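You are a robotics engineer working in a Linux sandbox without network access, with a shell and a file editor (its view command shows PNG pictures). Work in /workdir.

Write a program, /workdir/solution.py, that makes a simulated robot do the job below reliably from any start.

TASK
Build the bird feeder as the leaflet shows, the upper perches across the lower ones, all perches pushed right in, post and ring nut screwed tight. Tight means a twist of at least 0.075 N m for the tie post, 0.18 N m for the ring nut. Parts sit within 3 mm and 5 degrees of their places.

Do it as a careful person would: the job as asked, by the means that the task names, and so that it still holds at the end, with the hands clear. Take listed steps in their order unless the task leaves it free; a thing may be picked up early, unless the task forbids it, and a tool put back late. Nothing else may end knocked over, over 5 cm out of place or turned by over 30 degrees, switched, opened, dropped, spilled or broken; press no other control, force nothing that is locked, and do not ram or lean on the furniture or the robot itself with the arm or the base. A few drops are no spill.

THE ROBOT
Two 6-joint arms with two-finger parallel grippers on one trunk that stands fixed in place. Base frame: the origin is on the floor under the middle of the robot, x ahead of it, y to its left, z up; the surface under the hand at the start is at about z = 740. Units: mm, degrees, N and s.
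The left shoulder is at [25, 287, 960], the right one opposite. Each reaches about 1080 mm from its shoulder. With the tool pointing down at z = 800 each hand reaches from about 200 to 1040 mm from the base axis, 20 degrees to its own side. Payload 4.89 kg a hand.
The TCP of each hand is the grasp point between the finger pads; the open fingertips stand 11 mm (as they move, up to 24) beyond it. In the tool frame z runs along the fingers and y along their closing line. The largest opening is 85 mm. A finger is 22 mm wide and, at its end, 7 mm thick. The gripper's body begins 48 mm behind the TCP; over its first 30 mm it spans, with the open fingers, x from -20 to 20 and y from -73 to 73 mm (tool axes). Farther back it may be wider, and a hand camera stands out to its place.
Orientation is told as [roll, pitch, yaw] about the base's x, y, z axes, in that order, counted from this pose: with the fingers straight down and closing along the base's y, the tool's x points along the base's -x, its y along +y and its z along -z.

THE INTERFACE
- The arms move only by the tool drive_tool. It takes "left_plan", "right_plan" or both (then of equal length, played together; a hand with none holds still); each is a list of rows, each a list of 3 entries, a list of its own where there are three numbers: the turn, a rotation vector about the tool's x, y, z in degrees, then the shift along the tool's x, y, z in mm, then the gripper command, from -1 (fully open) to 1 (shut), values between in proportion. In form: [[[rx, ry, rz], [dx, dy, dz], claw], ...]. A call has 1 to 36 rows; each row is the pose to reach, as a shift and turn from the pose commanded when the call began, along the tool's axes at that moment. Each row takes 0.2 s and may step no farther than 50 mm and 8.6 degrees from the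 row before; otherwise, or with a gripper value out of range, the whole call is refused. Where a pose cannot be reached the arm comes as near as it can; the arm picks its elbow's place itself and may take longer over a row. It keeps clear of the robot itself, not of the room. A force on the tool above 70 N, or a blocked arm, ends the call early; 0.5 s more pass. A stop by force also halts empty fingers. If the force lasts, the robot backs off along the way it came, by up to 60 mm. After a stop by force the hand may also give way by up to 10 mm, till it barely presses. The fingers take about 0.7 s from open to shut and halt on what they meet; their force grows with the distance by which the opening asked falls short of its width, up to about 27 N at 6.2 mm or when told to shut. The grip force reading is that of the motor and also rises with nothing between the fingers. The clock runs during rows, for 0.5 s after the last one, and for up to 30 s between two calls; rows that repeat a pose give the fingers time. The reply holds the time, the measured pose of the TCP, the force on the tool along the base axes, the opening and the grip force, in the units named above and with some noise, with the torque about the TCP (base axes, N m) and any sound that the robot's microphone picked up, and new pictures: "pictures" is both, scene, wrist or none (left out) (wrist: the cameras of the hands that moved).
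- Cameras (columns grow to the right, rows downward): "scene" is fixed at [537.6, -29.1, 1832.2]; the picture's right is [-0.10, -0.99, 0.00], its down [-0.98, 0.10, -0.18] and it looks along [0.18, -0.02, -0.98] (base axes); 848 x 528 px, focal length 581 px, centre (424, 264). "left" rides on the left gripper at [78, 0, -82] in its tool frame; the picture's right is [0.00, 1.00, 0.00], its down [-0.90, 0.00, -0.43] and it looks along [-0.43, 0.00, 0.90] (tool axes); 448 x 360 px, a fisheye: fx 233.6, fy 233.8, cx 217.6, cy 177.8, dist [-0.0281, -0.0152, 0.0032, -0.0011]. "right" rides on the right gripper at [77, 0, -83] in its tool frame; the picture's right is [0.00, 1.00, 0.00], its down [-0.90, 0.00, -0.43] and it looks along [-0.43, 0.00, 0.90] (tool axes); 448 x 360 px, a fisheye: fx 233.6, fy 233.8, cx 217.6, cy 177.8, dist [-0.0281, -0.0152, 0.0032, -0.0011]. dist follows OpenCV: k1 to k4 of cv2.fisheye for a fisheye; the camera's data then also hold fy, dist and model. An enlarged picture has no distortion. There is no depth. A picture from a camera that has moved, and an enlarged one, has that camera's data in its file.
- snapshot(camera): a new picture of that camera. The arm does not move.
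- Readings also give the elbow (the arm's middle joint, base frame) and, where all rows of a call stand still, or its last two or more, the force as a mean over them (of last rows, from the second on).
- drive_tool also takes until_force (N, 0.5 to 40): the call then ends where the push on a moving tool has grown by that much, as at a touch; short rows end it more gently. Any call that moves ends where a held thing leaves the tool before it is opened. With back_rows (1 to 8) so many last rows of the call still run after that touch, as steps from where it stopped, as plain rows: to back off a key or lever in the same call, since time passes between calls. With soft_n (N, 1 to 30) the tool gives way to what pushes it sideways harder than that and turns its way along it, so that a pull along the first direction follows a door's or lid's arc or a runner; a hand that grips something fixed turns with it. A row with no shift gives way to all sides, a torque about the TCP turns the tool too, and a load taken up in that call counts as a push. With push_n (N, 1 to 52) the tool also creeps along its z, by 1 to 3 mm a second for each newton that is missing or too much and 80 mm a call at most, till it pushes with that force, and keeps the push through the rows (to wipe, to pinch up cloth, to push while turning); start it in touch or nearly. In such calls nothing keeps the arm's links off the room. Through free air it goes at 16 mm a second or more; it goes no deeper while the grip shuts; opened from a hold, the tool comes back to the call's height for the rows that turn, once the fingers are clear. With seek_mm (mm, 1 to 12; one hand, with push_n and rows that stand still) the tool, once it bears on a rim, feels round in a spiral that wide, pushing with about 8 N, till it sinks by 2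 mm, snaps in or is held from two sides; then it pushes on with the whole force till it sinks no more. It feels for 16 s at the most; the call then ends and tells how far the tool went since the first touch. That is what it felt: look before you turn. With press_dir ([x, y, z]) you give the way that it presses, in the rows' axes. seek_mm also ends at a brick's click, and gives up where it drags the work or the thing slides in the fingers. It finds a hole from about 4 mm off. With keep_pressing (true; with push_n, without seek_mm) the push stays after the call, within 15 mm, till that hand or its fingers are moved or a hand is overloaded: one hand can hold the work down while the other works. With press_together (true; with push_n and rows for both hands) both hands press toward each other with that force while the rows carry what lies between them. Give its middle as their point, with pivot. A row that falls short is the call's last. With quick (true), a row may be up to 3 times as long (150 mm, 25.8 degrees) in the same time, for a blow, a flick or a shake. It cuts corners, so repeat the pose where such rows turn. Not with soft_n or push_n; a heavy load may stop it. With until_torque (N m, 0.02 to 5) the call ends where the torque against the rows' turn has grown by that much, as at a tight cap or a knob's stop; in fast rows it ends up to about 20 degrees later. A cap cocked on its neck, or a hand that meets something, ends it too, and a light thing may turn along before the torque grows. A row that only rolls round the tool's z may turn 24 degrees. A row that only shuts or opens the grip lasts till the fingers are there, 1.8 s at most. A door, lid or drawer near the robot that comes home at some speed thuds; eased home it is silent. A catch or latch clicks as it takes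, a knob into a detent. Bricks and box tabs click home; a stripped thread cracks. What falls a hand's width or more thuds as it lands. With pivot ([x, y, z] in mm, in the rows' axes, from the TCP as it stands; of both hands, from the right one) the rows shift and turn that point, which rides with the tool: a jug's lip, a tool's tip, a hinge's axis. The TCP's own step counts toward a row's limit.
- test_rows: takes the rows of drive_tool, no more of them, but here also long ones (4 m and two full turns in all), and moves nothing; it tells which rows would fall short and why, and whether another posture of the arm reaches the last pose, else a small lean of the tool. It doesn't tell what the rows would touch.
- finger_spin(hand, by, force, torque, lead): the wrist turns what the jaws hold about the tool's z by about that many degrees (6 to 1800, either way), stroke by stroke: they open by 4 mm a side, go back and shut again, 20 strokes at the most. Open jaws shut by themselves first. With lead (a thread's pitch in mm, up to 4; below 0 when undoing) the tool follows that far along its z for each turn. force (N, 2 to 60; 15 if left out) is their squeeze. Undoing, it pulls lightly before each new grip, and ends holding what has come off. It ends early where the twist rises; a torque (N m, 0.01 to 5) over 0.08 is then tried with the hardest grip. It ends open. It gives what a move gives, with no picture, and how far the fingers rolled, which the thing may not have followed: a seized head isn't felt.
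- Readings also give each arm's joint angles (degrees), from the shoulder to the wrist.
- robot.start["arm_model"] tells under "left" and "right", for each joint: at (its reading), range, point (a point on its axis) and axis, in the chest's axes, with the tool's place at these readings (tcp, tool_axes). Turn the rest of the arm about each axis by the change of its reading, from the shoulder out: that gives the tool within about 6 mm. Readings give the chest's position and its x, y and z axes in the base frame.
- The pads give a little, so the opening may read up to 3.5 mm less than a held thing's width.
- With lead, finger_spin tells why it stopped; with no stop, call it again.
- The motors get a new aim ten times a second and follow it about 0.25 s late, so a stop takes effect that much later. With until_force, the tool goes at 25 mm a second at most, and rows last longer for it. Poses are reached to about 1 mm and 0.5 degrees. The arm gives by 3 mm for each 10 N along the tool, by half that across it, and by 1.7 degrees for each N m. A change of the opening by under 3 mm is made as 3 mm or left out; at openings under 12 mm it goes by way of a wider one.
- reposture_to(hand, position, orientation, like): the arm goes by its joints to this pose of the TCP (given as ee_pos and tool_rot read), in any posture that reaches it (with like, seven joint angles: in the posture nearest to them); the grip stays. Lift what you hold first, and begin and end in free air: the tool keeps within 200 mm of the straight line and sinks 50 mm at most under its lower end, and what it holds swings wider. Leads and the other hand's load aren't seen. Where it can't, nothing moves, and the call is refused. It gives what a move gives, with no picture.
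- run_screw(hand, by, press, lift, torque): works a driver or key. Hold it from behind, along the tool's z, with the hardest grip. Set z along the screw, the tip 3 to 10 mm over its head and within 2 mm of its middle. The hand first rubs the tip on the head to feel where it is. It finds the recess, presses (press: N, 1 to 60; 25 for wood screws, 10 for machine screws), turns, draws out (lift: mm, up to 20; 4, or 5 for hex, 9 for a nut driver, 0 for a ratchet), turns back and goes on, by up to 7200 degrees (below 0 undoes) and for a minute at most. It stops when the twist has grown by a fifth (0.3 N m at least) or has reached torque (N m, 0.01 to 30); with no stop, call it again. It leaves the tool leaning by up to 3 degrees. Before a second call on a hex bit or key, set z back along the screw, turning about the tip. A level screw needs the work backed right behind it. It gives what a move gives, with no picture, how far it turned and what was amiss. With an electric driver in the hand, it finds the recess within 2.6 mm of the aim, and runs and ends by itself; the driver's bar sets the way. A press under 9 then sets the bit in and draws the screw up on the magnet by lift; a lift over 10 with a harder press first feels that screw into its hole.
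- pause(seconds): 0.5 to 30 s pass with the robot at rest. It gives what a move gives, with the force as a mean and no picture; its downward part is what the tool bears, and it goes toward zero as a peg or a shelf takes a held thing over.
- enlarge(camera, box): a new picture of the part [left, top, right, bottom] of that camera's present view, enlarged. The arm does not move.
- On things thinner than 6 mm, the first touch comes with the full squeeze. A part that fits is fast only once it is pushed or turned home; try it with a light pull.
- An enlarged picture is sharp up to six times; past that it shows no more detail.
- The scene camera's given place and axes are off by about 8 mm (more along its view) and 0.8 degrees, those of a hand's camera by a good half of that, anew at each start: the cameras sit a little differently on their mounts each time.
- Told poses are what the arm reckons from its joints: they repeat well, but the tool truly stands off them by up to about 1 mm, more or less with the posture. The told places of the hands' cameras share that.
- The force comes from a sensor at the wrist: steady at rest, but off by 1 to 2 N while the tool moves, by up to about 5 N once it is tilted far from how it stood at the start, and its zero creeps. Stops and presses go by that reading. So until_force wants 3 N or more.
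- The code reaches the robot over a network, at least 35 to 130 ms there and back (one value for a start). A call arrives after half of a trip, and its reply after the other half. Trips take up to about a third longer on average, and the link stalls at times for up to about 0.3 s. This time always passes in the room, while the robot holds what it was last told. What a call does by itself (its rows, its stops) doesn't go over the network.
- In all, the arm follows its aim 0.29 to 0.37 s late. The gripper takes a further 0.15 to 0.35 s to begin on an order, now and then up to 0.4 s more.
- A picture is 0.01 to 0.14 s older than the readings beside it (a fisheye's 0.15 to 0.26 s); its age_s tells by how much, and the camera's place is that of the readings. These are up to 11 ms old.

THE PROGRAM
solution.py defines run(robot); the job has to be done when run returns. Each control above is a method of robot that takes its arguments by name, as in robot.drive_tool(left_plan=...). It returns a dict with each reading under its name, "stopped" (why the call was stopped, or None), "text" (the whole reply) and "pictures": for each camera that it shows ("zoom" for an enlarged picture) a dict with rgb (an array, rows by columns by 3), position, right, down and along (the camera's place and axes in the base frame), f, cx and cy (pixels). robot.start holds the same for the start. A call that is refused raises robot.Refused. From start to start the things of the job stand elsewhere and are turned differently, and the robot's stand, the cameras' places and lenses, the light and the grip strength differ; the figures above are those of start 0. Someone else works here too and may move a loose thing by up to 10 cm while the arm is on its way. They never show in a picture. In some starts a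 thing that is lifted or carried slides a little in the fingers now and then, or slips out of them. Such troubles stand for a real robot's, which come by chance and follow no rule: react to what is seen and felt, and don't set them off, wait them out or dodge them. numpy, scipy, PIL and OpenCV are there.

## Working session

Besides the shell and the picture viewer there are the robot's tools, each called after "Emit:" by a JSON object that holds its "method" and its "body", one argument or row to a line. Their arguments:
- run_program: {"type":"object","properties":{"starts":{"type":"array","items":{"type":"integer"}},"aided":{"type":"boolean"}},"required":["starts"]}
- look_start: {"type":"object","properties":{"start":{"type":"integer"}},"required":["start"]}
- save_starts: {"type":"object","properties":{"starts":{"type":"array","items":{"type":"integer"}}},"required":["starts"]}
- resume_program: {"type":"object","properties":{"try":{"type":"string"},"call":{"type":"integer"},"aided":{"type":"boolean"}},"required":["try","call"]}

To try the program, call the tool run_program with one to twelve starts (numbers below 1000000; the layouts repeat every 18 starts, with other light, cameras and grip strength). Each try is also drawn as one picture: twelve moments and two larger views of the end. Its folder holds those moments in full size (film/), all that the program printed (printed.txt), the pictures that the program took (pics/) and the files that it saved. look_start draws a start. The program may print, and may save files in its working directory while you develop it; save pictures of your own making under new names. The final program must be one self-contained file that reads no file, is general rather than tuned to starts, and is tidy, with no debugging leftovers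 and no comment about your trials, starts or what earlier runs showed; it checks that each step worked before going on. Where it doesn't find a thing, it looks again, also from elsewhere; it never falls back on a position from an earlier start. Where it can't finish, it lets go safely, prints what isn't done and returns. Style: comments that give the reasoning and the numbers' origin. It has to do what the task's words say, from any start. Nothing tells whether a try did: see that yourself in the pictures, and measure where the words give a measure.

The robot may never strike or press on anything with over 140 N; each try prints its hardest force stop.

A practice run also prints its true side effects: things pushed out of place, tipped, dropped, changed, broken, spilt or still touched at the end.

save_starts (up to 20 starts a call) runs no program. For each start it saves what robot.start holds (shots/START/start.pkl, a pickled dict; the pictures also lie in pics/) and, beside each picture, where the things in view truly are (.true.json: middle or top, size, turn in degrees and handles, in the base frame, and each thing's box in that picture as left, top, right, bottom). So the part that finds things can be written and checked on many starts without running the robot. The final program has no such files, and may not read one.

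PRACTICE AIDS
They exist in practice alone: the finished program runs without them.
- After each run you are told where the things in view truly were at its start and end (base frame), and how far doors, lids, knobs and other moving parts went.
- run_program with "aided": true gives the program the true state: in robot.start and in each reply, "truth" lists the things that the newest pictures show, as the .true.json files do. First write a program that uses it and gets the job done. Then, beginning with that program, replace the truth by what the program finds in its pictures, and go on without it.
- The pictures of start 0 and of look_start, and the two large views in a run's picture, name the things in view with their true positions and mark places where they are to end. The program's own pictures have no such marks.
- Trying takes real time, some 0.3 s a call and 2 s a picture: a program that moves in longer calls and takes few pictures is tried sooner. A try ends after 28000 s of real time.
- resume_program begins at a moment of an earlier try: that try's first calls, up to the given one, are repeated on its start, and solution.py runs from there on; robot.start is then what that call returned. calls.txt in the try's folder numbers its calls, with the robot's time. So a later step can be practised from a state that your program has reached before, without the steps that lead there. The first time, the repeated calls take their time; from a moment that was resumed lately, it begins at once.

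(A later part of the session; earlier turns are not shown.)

```bash
cd /workdir; ls; wc -l src/*.py; cat build.py; cat src/a_geom.py src/b_parts.py
```

```text
build.py
data
dev
lg
pics
runs
shots
solution.py
src
start0
tab.py
   193 src/a_geom.py
    81 src/b_parts.py
   363 src/c_vision.py
   190 src/d_arm.py
   267 src/e_plan.py
   300 src/f_bench.py
   209 src/g_hands.py
   306 src/h_job.py
  1909 total
"""build.py            -> final solution.py
   build.py dev [RUN STEP] [last=N] [keep] [noretry] [extra=file] -> with the harness"""
import sys,glob,pickle
a=sys.argv[1:]
src='\n\n'.join(open(f).read().rstrip('\n')+'\n' for f in sorted(glob.glob('/workdir/src/[a-z]_*.py')))
if a and a[0]=='dev':
    opt=dict(x.split('=') for x in a if '=' in x); pos=[x for x in a[1:] if '=' not in x and x not in('keep','noretry')]
    res=(pos[0],int(pos[1])) if pos else None
    src+=f"\nRESUME={res!r}\nLAST={opt.get('last')}\nKEEP={'keep' in a}\nROUNDS={opt.get('rounds',10)}\ndef EXTRA(job): pass\n"+open('/workdir/dev/harness.py').read()
    if 'extra' in opt: src+='\n'+open(opt['extra']).read()
    if res: print('resume',res[0],'call',pickle.load(open(f'/workdir/runs/{res[0]}/ck{res[1]}.pkl','rb'))[1])
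compile(src,'s','exec'); open('/workdir/solution.py','w').write(src)
import itertools
from functools import cached_property, lru_cache, partial

import cv2
import numpy as np
from scipy.optimize import least_squares
from scipy.sparse.csgraph import dijkstra
from scipy.spatial import ConvexHull, cKDTree
from scipy.spatial.transform import Rotation

# ------------------------------------------------------------------ geometry
# Poses are 4x4 matrices; lengths are in mm and angles in degrees throughout.

X, Y, Z = np.eye(3)
norm = np.linalg.norm


def rot(vector):
    return cv2.Rodrigues(np.radians(np.asarray(vector, float)))[0]


def pose(R=np.eye(3), p=(0, 0, 0)):
    T = np.eye(4)
    T[:3, :3], T[:3, 3] = R, p
    return T


def turn(vector):
    return pose(rot(vector))


def shift(vector):
    return pose(p=vector)


def motion(d):
    """The pose that six numbers stand for: a shift, then a rotation vector."""
    return pose(rot(d[3:]), d[:3])


def six(T):
    return np.r_[T[:3, 3], Rotation.from_matrix(T[:3, :3]).as_rotvec(degrees=True)]


def inv(T):
    return pose(T[:3, :3].T, -T[:3, :3].T @ T[:3, 3])


def about(frame, T):
    """The motion T, given in the axes of frame, as a motion in the axes that frame is given in."""
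    return frame @ T @ inv(frame)


def apply(T, points):
    return np.asarray(points, float) @ T[:3, :3].T + T[:3, 3]


def unit(v):
    return v / np.maximum(norm(v, axis=-1, keepdims=True), 1e-9)


def angle(a, b):
    return float(np.degrees(np.arccos(np.clip(unit(a) @ unit(b), -1, 1))))


def block(xs, ys, zs):
    return np.array(list(itertools.product(xs, ys, zs)), float)


def prism(outline, axis, ends):
    return np.array([np.insert(np.array(p, float), axis, end) for p in outline for end in ends])


def mirrored(solids, axis):
    return solids + [s * (1 - 2 * np.eye(3)[axis]) for s in solids]


def four_sides(solids):
    return [s @ rot(Z * a).T for a in (0, 90, 180, 270) for s in solids]


def circle(centre, axis, radius, n):
    """n points of a circle, and its direction at each."""
    u = np.roll(axis, 1)
    v = np.cross(axis, u)
    a = (np.arange(n)[:, None] + .5) * 2 * np.pi / n
    return centre + radius * (np.cos(a) * u + np.sin(a) * v), np.cos(a) * v - np.sin(a) * u


class Shape:
    """A union of convex solids, with points along every line that a camera can see on it.

    solids: corner lists. turned: (axis, [(height, radius), ...]) profiles of round bodies.
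    circles: (centre, axis, radius) of hole rims. hoop: (centre, axis, radius, wire radius).
    members: (shape, pose) of other shapes that are part of this one.
    step: spacing of the line points. clear: the far edges show through.
    """

    def __init__(self, solids=(), turned=(), circles=(), hoop=None, members=(), step=1.5, clear=False):
        self.solids, self.clear = list(solids), clear
        circles, lines = list(circles), []

        def add(points, directions, radius=0.0):
            # With a radius, the points lie on an axis and what shows is the outline beside it.
            for r in {radius, -radius}:
                lines.append(np.c_[points, np.broadcast_to(directions, points.shape), np.full(len(points), r)])

        for axis, profile in turned:
            circles += [(axis * h, axis, r) for h, r in profile]
            for (h0, r0), (h1, r1) in zip(profile, profile[1:]):
                if h1 > h0:
                    self.solids.append(np.vstack([circle(axis * h, axis, r, 16)[0] for h, r in ((h0, r0), (h1, r1))]))
                if r0 == r1:
                    add(np.linspace(h0, h1, int((h1 - h0) / step) + 3)[1:-1, None] * axis, axis, r0)
        for centre, axis, radius in circles:
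            add(*circle(centre, axis, radius, max(16, int(6.3 * radius / step))))
        if hoop:
            centre, axis, radius, wire = hoop
            points, directions = circle(centre, axis, radius, 48)
            add(points, directions, wire)
            for k in range(0, 48, 6):
                self.solids.append(np.vstack([p + .9 * wire * np.array([axis, -axis, unit(p - centre), unit(centre - p)])
                                              for p in points[[k - 6, k - 3, k]]]))
        for shape, T in members:
            self.solids += [apply(T, corners) for corners in shape.solids]
            lines.append(np.c_[apply(T, shape.points), shape.directions @ T[:3, :3].T, shape.radii][::3])
        planes = [ConvexHull(s).equations for s in self.solids]
        self.faces = [p[np.unique(p.round(4), axis=0, return_index=True)[1]] for p in planes]
        self.planes = np.vstack(self.faces)
        self.first = np.cumsum([0] + [len(f) for f in self.faces[:-1]])
        for corners, faces in zip(solids, self.faces):
            for points, direction in self._creases(corners, faces, step):
                add(points, direction)
        lines = np.vstack(lines)
        key = np.c_[lines[:, :3], np.abs(lines[:, 3:6]), lines[:, 6]].round(1)
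        lines = lines[np.sort(np.unique(key, axis=0, return_index=True)[1])]
        self.points, self.directions, self.radii = lines[:, :3], lines[:, 3:6], lines[:, 6]
        self.corners = np.vstack(self.solids)
        self.middle = (self.corners.min(0) + self.corners.max(0)) / 2
        self.radius = norm(self.corners - self.middle, axis=1).max()

    def _creases(self, corners, faces, step):
        """The edges of one solid, less the stretches that are buried in a neighbour or flush with it."""
        on = np.abs(corners @ faces[:, :3].T + faces[:, 3]) < 2e-3
        a = np.radians(np.arange(7, 360, 15))[:, None]
        for i, j in itertools.combinations(range(len(corners)), 2):
            along = corners[j] - corners[i]
            if (on[i] & on[j]).sum() >= 2 and norm(along) > step:
                n = round(norm(along) / step)
                points = corners[i] + (np.arange(n)[:, None] + .5) / n * along
                u = faces[on[i] & on[j]][0, :3]
                probes = points[:, None] + .1 * (np.cos(a) * u + np.sin(a) * np.cross(unit(along), u))
                inside = (self.distance(probes.reshape(-1, 3)) < 0).reshape(n, -1).mean(1)
                yield points[(inside != .5) & (inside < .95)], unit(along)

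    @cached_property
    def skin(self):
        """Points all over the surface, for clearance checks; closer together than a finger is thick."""
        gap = 3 if self.radius < 60 else 5
        found = [self.corners, self.points[self.radii == 0]]
        for corners, faces in zip(self.solids, self.faces):
            for plane in faces:
                flat = corners[np.abs(corners @ plane[:3] + plane[3]) < 2e-3]
                u = unit(flat[1] - flat[0])
                axes = np.array([u, np.cross(plane[:3], u)])
                spans = [np.linspace(c.min(), c.max(), int(np.ptp(c) / gap) + 2) for c in axes @ flat.T]
                points = np.array(list(itertools.product(*spans))) @ axes - plane[3] * plane[:3]
                found.append(points[(points @ faces[:, :3].T + faces[:, 3]).max(1) < 2e-3])
        points = np.vstack(found)
        points = points[self.distance(points) > -.2]
        return points[np.unique(np.round(points / gap * 1.5), axis=0, return_index=True)[1]]

    def distance(self, points):
        return np.maximum.reduceat(points @ self.planes[:, :3].T + self.planes[:, 3], self.first, axis=1).min(1)

    def hides(self, points, eye):
        """Which of the points' lines of sight pass through the shape (shrunk a hair, to spare its own edges)."""
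        normals = self.planes[:, :3].T.astype(np.float32)
        depth = points.astype(np.float32) @ normals + (self.planes[:, 3] + .12).astype(np.float32)
        slope = (eye - points).astype(np.float32) @ normals + np.float32(1e-9)
        t = -depth / slope
        enter = np.maximum.reduceat(np.where(slope < 0, t, 0), self.first, axis=1)
        leave = np.minimum.reduceat(np.where(slope > 0, t, 1), self.first, axis=1)
        return (np.maximum(enter, 0) < np.minimum(leave, 1)).any(1)

    def outline(self, eye, every=1):
        """The line points that show from the eye, with the lines' directions."""
        points, directions = self.points[::every], self.directions[::every]
        points = points + self.radii[::every, None] * unit(np.cross(directions, points - eye))
        seen = slice(None) if self.clear else ~self.hides(points, eye)
        return points[seen], directions[seen]


# --------------------------------------------------------------------- parts
# The kit's sizes, as measured in the hand cameras' pictures (to about 0.2 mm).

def dish_shape():
    def wall(section):
        return np.array([(x, side * x, z) for x, z in section for side in (-1, 1)])

    rim = wall([(64.8, 3.8), (67, 15), (64, 15), (61.1, 3.8)])
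    socket = wall([(28, 3.8), (28, 26), (25.9, 26), (25, 24.9), (25, 3.8)])
    floors = [block((-64.8, 64.8), (-64.8, 64.8), (0, 3.8)), block((-25, 25), (-25, 25), (3.8, 16))]
    return Shape(four_sides([rim, socket]) + floors, turned=[(Z, [(16, 2.9), (26.5, 2.9), (28, 2)])], step=2.5)


def collar_shape():
    """Slots and perch holes face +x and -x; the lips on the plain walls enter the dish or a tube."""
    lip = np.vstack([block((-24.7, 24.7), (21.55, 24.65), (3, 61)), block((-22.55, 22.55), (21.55, 23.65), (0, 64))])
    jamb = prism([(12, 8), (27.8, 8), (27.8, 56), (14, 56), (12, 54)], 0, (24, 28))
    plain = [block((-28, 28), (24.65, 27.8), (8, 56)), lip]
    slotted = mirrored([jamb], 1) + [block((24, 28), (-12, 12), (8, 28)), block((9, 24), (-10, 10), (8, 28))]
    return Shape(mirrored(plain, 1) + mirrored(slotted, 0), circles=[(Z * 18 + X * x, X, 5.5) for x in (-28, 28)])


def port_shape():
    """The cheeks point along +x; the collar's wall runs in the groove between the two flanges."""
    flange = [(-13.2, -13.55), (13.2, -13.55), (15, -11.75), (15, 14), (-15, 14), (-15, -11.75)]
    cheek = prism([(-2.13, -13.55), (11.8, -13.55), (11.8, 6.4), (4.8, 14), (-2.13, 14)], 1, (10.4, 13))
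    return Shape([prism(flange, 0, (-12, -9.4)), prism(flange, 0, (-4.93, -2.13)),
                  block((-9.4, -4.93), (-11.72, 11.72), (-13.55, 14)), block((-2.13, 11.8), (-13, 13), (-13.55, -11)),
                  block((9.2, 11.8), (-13, 13), (-13.55, -3.5))] + mirrored([cheek], 1),
                 circles=[(X * -2.13, X, 7)], step=1)


def roof_shape():
    slopes = np.vstack([block((-58, 58), (-58, 58), (7, 9)), block((-16, 16), (-16, 16), (24,))])
    return Shape([slopes, block((-24.6, 24.6), (-24.6, 24.6), (0, 7))], turned=[(Z, [(24, 13.8), (36, 13.8)])],
                 circles=[(Z * 36, Z, 3.4)], step=2)


def turns(axis, count):
    return [turn(axis * 360 * k / count) for k in range(count)]


class Kind:
    """One kind of part.

    alike: the turns that leave it as it is. ups: its directions that can point up when it lies loose, likeliest first.
    pinches: (closing direction, width, best place for the pads) of the ways to hold it.
    """

    def __init__(self, name, count, colour, shape, alike, ups, pinches):
        self.name, self.count, self.colour, self.shape = name, count, colour, shape
        self.alike, self.ups, self.pinches = alike, ups, pinches


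ROUND = 24  # a round part is planned as if it had this many sides
DISH = Kind("dish", 1, "green", dish_shape(), turns(Z, 4), [Z], [(Y, 56, Z * 18)])
COLLAR = Kind("collar", 2, "green", collar_shape(), turns(Z, 2), [Z, Y, X, -Z], [(Y, 55.6, Z * 36), (X, 56, Z * 36)])
ROOF = Kind("roof", 1, "green", roof_shape(), turns(Z, 4), [Z, -Z], [(Y, 27.6, Z * 31)])
PORT = Kind("port", 4, "yellow", port_shape(), turns(Z, 1), [Z, X, -X, Y, -Y, -Z],
            [(Y, 26, X * 5), (Z, 27.55, np.array([-5, 0, .22])), (X, 23.8, np.array([-.1, 0, -4]))])
TUBE = Kind("tube", 2, "any", Shape(four_sides([block((24.95, 28), (-28, 28), (0, 40))]), clear=True),
            turns(Z, 4), [Z, X], [(Y, 56, Z * 22)])
PERCH = Kind("perch", 4, "wood", Shape(turned=[(X, [(-37.5, 2.8), (-36, 4), (-20.7, 4), (-20.7, 6), (36, 6), (37.5, 4.7)])]),
             turns(X, ROUND), [Z], [(Y, 12, X * 9)])
POST = Kind("post", 1, "any", Shape(turned=[(Z, [(0, 6.5), (180, 6.5), (180, 2.9), (232.5, 2.9), (234, 2)])], step=2),
            turns(Z, ROUND), [Z, X], [(Y, 13, Z * 120)])
WASHER = Kind("washer", 1, "black", Shape(turned=[(Z, [(0, 11), (9, 11)])], circles=[(Z * 9, Z, 4.9)], step=1),
              turns(Z, ROUND), [Z, X], [(Y, 22, Z * 5)])
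NUT = Kind("ring nut", 1, "yellow", Shape(turned=[(Z, [(0, 12), (12, 12), (18, 5)])], circles=[(Z * 0, Z, 3.2)],
                                           hoop=(Z * 27, X, 10, 2), step=1),
           turns(Z, ROUND), [rot(Z * a) @ X for a in range(0, 180, 30)] + [Z], [(Y, 24, Z * 6)])
LEAFLET = Kind("leaflet", 1, "white", Shape([prism([(-75, 0), (-73, 0), (77, 261), (75, 261)], 1, (-210, 210))], step=6),
               turns(Z, 1), [Z], [])
# What a perch and the post are presented in, each in the axes of its part.
CRADLE = Kind("rack", 0, "any", Shape([block((x - 4, x + 4), ys, zs) for x in (-12, 26) for ys, zs in (
    ((-21, 21), (-13, -6)), ((6, 9.6), (-6, -1)), ((-9.6, -6), (-6, -1)))]), [], [], [])
HOLDER = Kind("holder", 1, "any", Shape(turned=[(Z, [(0, 15.5), (20, 15.5), (20, 6.5), (80, 6.5)])], circles=[(Z * 20, Z, 10)]),
              turns(Z, ROUND), [Z], [])
KINDS = [DISH, LEAFLET, ROOF, COLLAR, PORT, NUT, PERCH, POST, WASHER, TUBE]
```

```bash
cd /workdir; cat src/d_arm.py src/e_plan.py
```

```text
# ---------------------------------------------------------------------- arms
# Link lengths are those of robot.start["arm_model"]; the right arm is the left one's mirror image.
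# The program works out the joints itself, so that it knows where the wrist and forearm go.

LEFT, RIGHT = 1, -1
DOWN = np.diag([-1.0, 1, -1])
PAN = np.array([60, 420, 960.0])
STRAIGHT = np.array([[-1.0, 0, 0], [0, 0, -1], [0, -1, 0]])  # the tool's axes with all joints at zero
# The joints' ranges less a margin; that also keeps the elbow and the wrist off their singular postures.
LOWEST, HIGHEST = np.array([[-120, -85, 14, -55, 22, -166], [120, 105, 155, 262, 158, 166]])
BALL = 56  # radius of the balls that enclose the arm's links
WIDEST = 85


class Trouble(Exception):
    """Something did not go as planned; the step is tried again after a new look."""


def swivel(axis, degrees):
    a, K = np.radians(degrees)[..., None, None], np.cross(np.eye(3), axis)
    return np.eye(3) + np.sin(a) * K + (1 - np.cos(a)) * (K @ K)


def mirror(side, poses):
    flip = np.array([1, side, 1, 1])
    return poses * flip * flip[:, None]


def joints_for(side, tools):
    """Joint angles, elbow up, for any array of tool poses; NaN where the arm does not reach."""
    tools = mirror(side, tools)
    x, y, z = np.moveaxis(tools[..., :3, 3] - 242 * tools[..., :3, 2] - PAN, -1, 0)
    with np.errstate(invalid="ignore"):
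        out = np.sqrt(x * x + y * y - 134 ** 2)
        pan = -np.arctan2(y, x) - np.arctan2(134, out)
        R = swivel(Z, np.degrees(pan)) @ tools[..., :3, :3] @ STRAIGHT
        pitch = np.arctan2(R[..., 0, 1], R[..., 2, 1])
        u, v = out - 100 * np.cos(pitch), z + 100 * np.sin(pitch)
        elbow = np.arccos((u * u + v * v - 425 ** 2 - 392 ** 2) / (2 * 425 * 392))
        lift = np.arctan2(u, v) - np.arctan2(392 * np.sin(elbow), 425 + 392 * np.cos(elbow))
        q = np.degrees(np.stack([pan, lift, elbow, (lift + elbow - pitch + 1.3) % (2 * np.pi) - 1.3,
                                 np.arccos(R[..., 1, 1]), np.arctan2(R[..., 1, 0], -R[..., 1, 2])], -1))
    return np.where(((q > LOWEST) & (q < HIGHEST)).all(-1, keepdims=True), q, np.nan)


def forward(side, q):
    """The tool's pose and the centres of the arm's balls, for any array of joint angles."""
    pan, lift, elbow, pitch, yaw, roll = np.moveaxis(q, -1, 0)
    plane = swivel(Z, -pan)
    upper, fore, link = (plane @ swivel(Y, a) for a in (lift, lift + elbow, lift + elbow - pitch))
    R = link @ swivel(X, yaw) @ swivel(Y, roll) @ STRAIGHT
    aside = 134 * plane[..., 1]
    legs = [(425 * upper[..., 2], 5), (aside, 2), (392 * fore[..., 2], 6), (-aside, 2), (100 * link[..., 0], 2), (50 * R[..., 2], 1)]
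    balls = (PAN - aside)[..., None, :] + np.cumsum(np.stack([leg / n for leg, n in legs for _ in range(n)], -2), -2)
    tools = np.zeros(pan.shape + (4, 4))
    tools[..., :3, :3], tools[..., :3, 3], tools[..., 3, 3] = R, balls[..., -1, :] + 192 * R[..., 2], 1
    return mirror(side, tools), balls * [1, side, 1]


def fingertip(gap):
    """How far the fingertips stand beyond the TCP: 11 mm when open, 24 mm when nearly shut."""
    return 24 - 13 * (max(gap / 2 - 4.6, 0) / 37.9) ** 2.1


def hand_boxes(narrow, wide):
    """(low, high) corners, in tool axes and on the +y side, of the hand as it moves between two openings."""
    inner, outer, near, far = narrow / 2, wide / 2, fingertip(wide), fingertip(narrow)
    return np.array([[(-11, inner, near - 37.5), (11, outer + 7.5, far)],  # pad
                     [(-8, inner + 7, near - 37.5), (8, outer + 15, far - 12)],  # back of the finger
                     [(-19.5, inner + 1.5, near - 60), (19.5, outer + 31, far - 38.5)],  # knuckle
                     [(-20, -75, -85), (20, 61 + .28 * outer, -48)],  # palm and linkage
                     [(-38, -38, -142), (38, 38, -78)],  # body
                     [(37, -21, -125), (111, 21, -69)]])  # camera


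@lru_cache(None)
def hand_shape(gap):
    return Shape(mirrored([block(*box.T) for box in hand_boxes(gap, gap)[:5]], 1), step=8)


def eased(steps):
    """Shares of a way that is so many full steps long, with shorter steps at both ends."""
    n = int(steps) + 3 if steps > 2 else int(steps) + 1
    weights = np.minimum(np.minimum(np.arange(n), np.arange(n)[::-1]) + 1, 3)
    return np.cumsum(weights) / weights.sum()


class Arm:
    """One arm with its hand and camera.

    load: the thing it holds. taken, hold: that thing's pose in tool axes, as it was gripped and as it was last seen.
    width: the opening that the jaws shut to.
    """

    def __init__(self, robot, side):
        self.robot, self.side, self.name = robot, side, "left" if side == LEFT else "right"
        self.read(robot.start)
        self.asked = self.width = self.gap
        self.load = self.taken = self.hold = None
        self.lens = {key: value for key, value in robot.start["pictures"][self.name].items() if key != "rgb"}
        self.camera = inv(self.tool) @ Picture.told(robot.start["pictures"][self.name]).camera
        self.mount = np.eye(4)  # from the camera's told place to its true one, in tool axes

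    def read(self, reply):
        position, angles, joints, self.force, self.torque = (np.array(reply[f"{self.name}_{key}"]) for key in (
            "ee_pos", "tool_rot", "joint angles", "contact_force", "wrist_torque"))
        self.gap = float(reply[f"{self.name}_finger_gap"])
        self.tool = pose(Rotation.from_euler("xyz", angles, degrees=True).as_matrix() @ DOWN, position)
        self.joints = np.delete(joints, 2)  # the third reading is a joint that this arm does not have
        return reply

    def drive(self, poses, **options):
        """Goes through the poses; returns the last reply. Rows are reckoned from the measured pose, so errors do not add up."""
        while True:
            rows = [six(inv(self.tool) @ T) for T in poses[:36]]
            # Past half a turn a rotation vector flips, so a new call begins before that.
            rows = list(itertools.takewhile(lambda row: norm(row[3:]) < 170, rows))
            claw = float(np.clip(1 - 2 * self.asked / WIDEST, -1, 1))
            plan = [[row[3:].tolist(), row[:3].tolist(), claw] for row in rows]
            reply = self.read(self.robot.drive_tool(**{self.name + "_plan": plan}, **options))
            reached, poses = poses[len(rows) - 1], poses[len(rows):]
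            if self.load:
                self.load.pose = self.tool @ self.hold
                if self.is_empty:
                    raise Trouble(f"the {self.load.kind.name} slipped out of the {self.name} hand")
            if reply["stopped"] or not poses or not self.is_at(reached, 6):
                return reply

    @property
    def hand(self):
        """The hand as something that hides things from a camera."""
        return hand_shape(round(self.gap)), self.tool

    @property
    def is_empty(self):
        return self.gap < self.width - 5

    @property
    def grasp(self):
        """The present hold on the load, in the form that grasps_of gives."""
        return inv(self.hold)[None], np.array([self.width]), np.zeros(1)

    def is_at(self, target, mm):
        off = six(inv(self.tool) @ target)
        return norm(off[:3]) < mm and norm(off[3:]) < 1.4

    def line(self, target, step):
        """Poses along the straight way to a target; rows may be 50 mm and 8.6 degrees long, and these stay under that."""
        way = six(inv(self.tool) @ target)
        return [self.tool @ motion(way * share) for share in eased(max(norm(way[:3]) / step, norm(way[3:]) / 7))]

    def follow(self, poses):
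        """Moves through free air. The last pose is repeated so that the arm is at rest when it is read."""
        reply = self.drive(poses + poses[-1:])
        if reply["stopped"] or not self.is_at(poses[-1], 8):
            raise Trouble(f"the {self.name} arm was stopped on its way ({reply['stopped'] or 'fell short'})")

    def move(self, target, step=25):
        self.follow(self.line(target, step))

    def feel(self, target, force, step):
        """Moves until the push has grown by force; returns the mm that are left of the way."""
        way = unit(target[:3, 3] - self.tool[:3, 3])
        self.drive(self.line(target, step), until_force=force)
        return float((target[:3, 3] - self.tool[:3, 3]) @ way)

    def grip(self, gap):
        self.asked = gap
        self.drive([self.tool])

    def open_to(self, gap):
        if self.asked == 0 or abs(gap - self.gap) > 2:
            self.grip(gap)

    def seek(self, way, width, force):
        """Pushes along a way and feels round for a hole."""
        self.drive([self.tool] * 2, push_n=force, seek_mm=width, press_dir=(way @ self.tool[:3, :3]).tolist())

    def picture(self, point, radius):
        """An enlarged picture of what is within radius of a point."""
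        x, y, z = apply(inv(self.tool @ self.mount @ self.camera), point)
        off_axis = np.arctan2(np.hypot(x, y), z)
        bent = off_axis * (1 + np.dot(self.lens["dist"], off_axis ** np.array([2, 4, 6, 8])))
        middle = np.array([self.lens["cx"], self.lens["cy"]]) + self.lens["f"] * bent * unit(np.array([x, y]))
        # A box of under 75 px would be enlarged more than six times, which shows no more.
        half = np.clip(self.lens["f"] * np.arctan(radius / norm([x, y, z])), 38, 150)
        middle = np.clip(middle, half, np.array([448, 360]) - half)
        box = np.r_[middle - half, middle + half].astype(int).tolist()
        told = Picture.told(self.robot.enlarge(camera=self.name, box=box)["pictures"]["zoom"])
        return told.seen_from(about(self.tool, self.mount) @ told.camera)
# ------------------------------------------------------------------ planning

STANDOFF = 65  # this far ahead of the TCP a part is in the middle of the hand camera's picture
OPEN = 11  # the jaws open this much wider than what they take: 5 mm a side, several times the error of a look
TRANSIT = 835  # above the tallest loose part but the post, in case something lies where it was not seen


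class Thing:
    """A part and where it is. home is its place in the dish's axes once it is built in, and done tells that it was checked there."""

    def __init__(self, kind, at):
        self.kind, self.pose, self.home, self.done = kind, at, None, False

    @property
    def middle(self):
        return apply(self.pose, self.kind.shape.middle)

    @property
    def lowest(self):
        return apply(self.pose, self.kind.shape.corners)[:, 2].min()

    @property
    def cloud(self):
        return apply(self.pose, self.kind.shape.skin)


def box_distance(points, boxes):
    """For each point, how far it is outside the nearest box (a little less near corners)."""
    points, low, high = np.ascontiguousarray(points.T), boxes[:, 0, :, None], boxes[:, 1, :, None]
    return np.maximum(low - points, points - high).max(1).min(0)


def hand_distance(points, tool, boxes):
    points = apply(inv(tool), points)
    points[:, 1] = np.abs(points[:, 1])
    return box_distance(points, boxes)


def swept(boxes):
    """The boxes as they come in along the tool's z from the standoff."""
    return boxes - np.array([Z * STANDOFF, Z * 0])


def box_corners(boxes):
    corners = np.vstack([block(*box.T) for box in boxes])
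    return np.vstack([corners, corners * [1, -1, 1]])


def arm_cloud(side, tool, gap):
    """Points all over an arm and its hand, for the other one to keep clear of."""
    points = [apply(tool, hand_shape(round(gap)).skin), apply(tool, block((37, 62, 87, 111), (-21, 0, 21), (-125, -97, -69)))]
    q = joints_for(side, tool)
    if not np.isnan(q[0]):
        points.append((forward(side, q)[1][:, None] + BALL * unit(block(*[(-3, -1, 1, 3)] * 3))).reshape(-1, 3))
    return np.vstack(points)


class Room:
    """What an arm has to keep clear of: clouds of points, the table top, and the wall at the table's left end."""

    def __init__(self, clouds, wall):
        self.points, self.wall = np.vstack(clouds), wall
        self.tree = cKDTree(self.points)
        cells, cell_of = np.unique(np.round(self.points / 20), axis=0, return_inverse=True)
        self.cells, self.cell_of = cells * 20, cell_of.ravel()

    def _nearest(self, distance, enough):
        # No point is more than 18 mm from the middle of its cell, so most cells need no closer look.
        return distance(self.points[(distance(self.cells) < enough + 18)[self.cell_of]]).min(initial=enough)

    def hand_slack(self, tool, boxes, enough):
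        return self._nearest(lambda points: hand_distance(points, tool, boxes), enough)

    def load_slack(self, shape, at, enough):
        box = np.array([[shape.corners.min(0), shape.corners.max(0)]])
        return self._nearest(lambda points: box_distance(apply(inv(at), points), box), enough)

    def arm_slack(self, balls, enough):
        apart = self.tree.query(balls, distance_upper_bound=BALL + enough)[0].min()
        return min(apart, balls[:, 2].min() - TRAY, self.wall - balls[:, 1].max(), BALL + enough) - BALL


@lru_cache(None)
def grasps_of(kind):
    """Ways to hold a kind of part: the tool's poses in the part's axes, the widths, and how poor each hold is."""
    shape, found = kind.shape, []
    for closing, width, best in kind.pinches:
        u, tip = np.roll(closing, 1), fingertip(width)
        face = best + block(np.arange(-35, 36.0), np.arange(-35, 36.0), (0,)) @ np.array([u, np.cross(closing, u), closing])
        for side, depth in itertools.product((-1, 1), (-.45, .45)):
            face = face[shape.distance(face + closing * side * (width / 2 + depth)) * depth > 0]
        step = float(np.clip(np.sqrt(len(face)) / 8, 2, 6))
        offsets = list(itertools.product(np.arange(-4, 5) * step, np.arange(-30, 16, step)))
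        # Nothing else of the part may come within 1.5 mm of the hand, on the way in or when it has shut.
        boxes = np.vstack([hand_boxes(width + 4, width + 4), swept(hand_boxes(width + OPEN, width + OPEN))]) + [[-1.5], [1.5]]
        for degrees, roll in itertools.product(range(0, 360, 15), (1, -1)):
            along = rot(closing * degrees) @ u
            frame = pose(np.c_[np.cross(closing * roll, along), closing * roll, along], best)
            touch, choices = apply(inv(frame), face)[:, ::2], []
            for offset in offsets:
                on = touch - offset
                on = on[(np.abs(on[:, 0]) < 10) & (on[:, 1] < tip - 1) & (on[:, 1] > tip - 34)]
                if len(on) > min(.15 * len(face), 100):
                    x, z = on.mean(0)
                    # Good: a wide patch, near the best place, on the middle of the pad's front half.
                    choices.append((7 / np.sqrt(on.var(0).sum()) + 6 / np.sqrt(len(on)) + norm([x, z] + np.array(offset)) / 14
                                    + abs(x) / 8 + max(tip - z - 15, 0) / 8 + max(6 - tip + z, 0) / 2, offset))
            depths = set()
            for cost, (x, z) in sorted(choices):
                tool = frame @ shift([x, 0, z])
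                key = (z, np.sign(x) if abs(x) > step else 0)
                if key not in depths and cost < min(choices)[0] + 2 and hand_distance(shape.skin, tool, boxes).min() > 0:
                    depths.add(key)
                    found.append((tool, width, cost))
    return tuple(np.array(column) for column in zip(*found))


class Site:
    """A place where a hand is to hold a part.

    poses: the part's poses to choose from. way: motions that the held part goes through, the first being none.
    floor: how low a finger may go. extra(tools): a further cost, if any. bias: a cost for each of the poses.
    """

    def __init__(self, poses, way, room, floor=TRAY, extra=None, bias=0):
        self.poses, self.way, self.room = np.array(poses), np.array(way), room
        self.floor, self.extra, self.bias = floor, extra, bias

    def path(self, tools):
        return np.concatenate([(tools @ shift(-Z * STANDOFF))[..., None, :, :], self.way @ tools[..., None, :, :]], -3)

    def strain(self, side, tools, widths):
        """The part of the cost that can be had for all tool poses at once: reach, joint limits, height above the floor."""
        cost = np.full(tools.shape[:2], np.inf)
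        for width in np.unique(widths):
            pick = (tools[..., 2, 2] < -.2) & (widths == width)[:, None]
            T = tools[pick]
            q = joints_for(side, self.path(T))
            heights = T[:, 2, :3] @ box_corners(hand_boxes(width, width + OPEN)).T + T[:, 2, 3:]
            low = heights.min(1, initial=np.inf)
            c = (np.maximum(1 - np.minimum(q - LOWEST, HIGHEST - q) / 18, 0) ** 2).sum(2).max(1, initial=0) * 2
            c += np.maximum(TRAY + 2.5 - low, 0) / 2 + (1 + T[:, 2, 2]) ** 2 * 2 + np.abs(q[:, 1, 5]) / 600
            c += self.extra(T) if self.extra else 0
            smooth = np.abs(np.diff(q, axis=1)).max((1, 2), initial=0) < 100
            cost[pick] = np.where(smooth & (low > self.floor + 1), c, np.inf)
        return cost + self.bias

    def crowding(self, side, tool, width):
        """The rest of the cost: it rises as hand or arm come within 8 mm of anything, and 1 mm is the least."""
        path = self.path(tool)
        empty, holding = swept(hand_boxes(width, width + OPEN)), hand_boxes(width, width)
        # The palm and the camera are known less well than the fingers, and move more when the tool turns.
        empty[3:] += [[-3], [3]]
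        holding[3:] += [[-3], [3]]
        slack = self.room.arm_slack(forward(side, joints_for(side, path))[1].reshape(-1, 3), 30) / 3
        for k, T in enumerate(path[1:]):
            if slack > 1:
                slack = min(slack, self.room.hand_slack(T, holding if k else empty, 8))
        return (8 - min(slack, 8)) ** 2 / 12 if slack > 1 else np.inf


def choose(side, grasps, sites, limit=np.inf):
    """The grasp that suits all the sites best: (cost, width, tool pose at each site, number of the pose taken there).

    None if there is none under the limit. Clearances are slow to reckon, so only the front runner's are.
    """
    holds, widths, poor = grasps
    tools = [site.poses[None] @ holds[:, None] for site in sites]
    costs = [site.strain(side, T, widths) for site, T in zip(sites, tools)]
    done = [np.zeros(cost.shape, bool) for cost in costs]
    total = poor + sum(cost.min(1) for cost in costs)
    for _ in range(8000):
        g = total.argmin()
        if not total[g] < limit:
            break
        taken = [int(cost[g].argmin()) for cost in costs]
        open_ = [s for s, v in enumerate(taken) if not done[s][g, v]]
        if not open_:
            return float(total[g]), float(widths[g]), [T[g, v] for T, v in zip(tools, taken)], taken
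        s, v = open_[0], taken[open_[0]]
        done[s][g, v] = True
        costs[s][g, v] += sites[s].crowding(side, tools[s][g, v], widths[g])
        total[g] = poor[g] + sum(cost[g].min() for cost in costs)
    return None


def route(arm, target, room, front, margin=25):
    """Poses from where an arm is to a target, by straight runs in joint space between a few trial postures.

    The way keeps margin mm from everything and stays above TRANSIT, except close to its ends. What the hand
    carries stays over the table (behind x = front), where it can be picked up again if it slips.
    """
    side, ends = arm.side, np.array([arm.tool, target])
    q_ends = joints_for(side, ends)
    if np.isnan(q_ends[0, 0]):
        q_ends[0] = arm.joints
    if np.isnan(q_ends[1, 0]):
        raise Trouble(f"the {arm.name} arm does not reach where it should go")
    boxes = hand_boxes(arm.gap, arm.gap)
    corners = box_corners(boxes)
    if arm.load:
        corners = np.vstack([corners, apply(arm.hold, arm.load.kind.shape.corners)])

    def slack(tool, balls):
        points = apply(tool, corners)
        least = min(room.hand_slack(tool, boxes, margin), room.arm_slack(balls, margin), room.wall - points[:, 1].max())
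        if arm.load:
            least = min(least, room.load_slack(arm.load.kind.shape, tool @ arm.hold, margin))
        return np.array([least - margin, points[:, 2].min() - TRANSIT, tool[0, 3] - front - 20 if arm.load else 0])

    short = [np.minimum(slack(T, balls), 0) - 2 for T, balls in zip(*forward(side, q_ends))]

    def is_free(q):
        tool, balls = forward(side, q)
        away = [np.maximum(norm(tool[:3, 3] - T[:3, 3]) - np.array([35, 0, 0]), 0) for T in ends]
        allowed = [np.minimum(s + np.array([.25, .5, .2]) * mm, 0) for s, mm in zip(short, away)]
        return (slack(tool, balls) >= np.minimum(*allowed)).all()

    def length(a, b):
        """In rows: joint speeds that keep the tool under 40 mm and 7 degrees a row."""
        return np.sqrt((((b - a) / [2.5, 3, 4, 7, 7, 7]) ** 2).sum(-1))

    def run(a, b, steps):
        return a + (b - a) * steps[:, None]

    random = np.random.default_rng(0)
    vias = [shift(Z * up - unit(np.r_[T[:2, 3] - PAN[:2] * [1, side], 0]) * back) @ T
            for T in ends for up in (0, 50, 110, 190, 280) for back in (0, 70, 150) if up or back]
    nodes = np.vstack([q_ends, joints_for(side, np.array(vias))])
    nodes = nodes[~np.isnan(nodes[:, 0])]
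    checked = {}
    for extra in (0, 40, 120):
        a, b = nodes[random.integers(len(nodes), size=(2, extra))]
        blends = np.clip(a + (b - a) * random.random((extra, 6)) + random.normal(0, [4, 6, 8, 15, 15, 15], (extra, 6)), LOWEST, HIGHEST)
        nodes = np.vstack([nodes] + [q for q in blends if is_free(q)])
        graph = length(nodes[:, None], nodes) + 1
        while True:
            for (i, j), free in checked.items():
                if not free:
                    graph[i, j] = graph[j, i] = np.inf
            distance, before = dijkstra(graph, indices=1, return_predecessors=True)
            if np.isinf(distance[0]):
                break
            chain = [0]
            while chain[-1] != 1:
                chain.append(int(before[chain[-1]]))
            for i, j in zip(chain, chain[1:]):
                if (i, j) not in checked:
                    steps = np.linspace(0, 1, int(2.5 * graph[i, j]) + 2)[1:]
                    checked[i, j] = all(is_free(q) for q in random.permutation(run(nodes[i], nodes[j], steps)))
                if not checked[i, j]:
                    break
            else:
                return rows_along(side, nodes[chain], ends)
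    if margin > 10:
        return route(arm, target, room, front - 100, margin - 8)
    raise Trouble(f"there is no free way for the {arm.name} arm")


def rows_along(side, postures, ends):
    """Tool poses, a row apart, along straight runs between postures; they slow down at each corner."""
    poses = []
    for a, b in zip(postures, postures[1:]):
        fine = forward(side, np.linspace(a, b, 30))[0]
        steps = np.abs([norm(six(inv(A) @ B).reshape(2, 3), axis=1) for A, B in zip(fine, fine[1:])]) / [40, 7]
        poses += list(forward(side, a + (b - a) * eased(steps.max() * 29)[:, None])[0])
    return poses[:-1] + [ends[1]]
```

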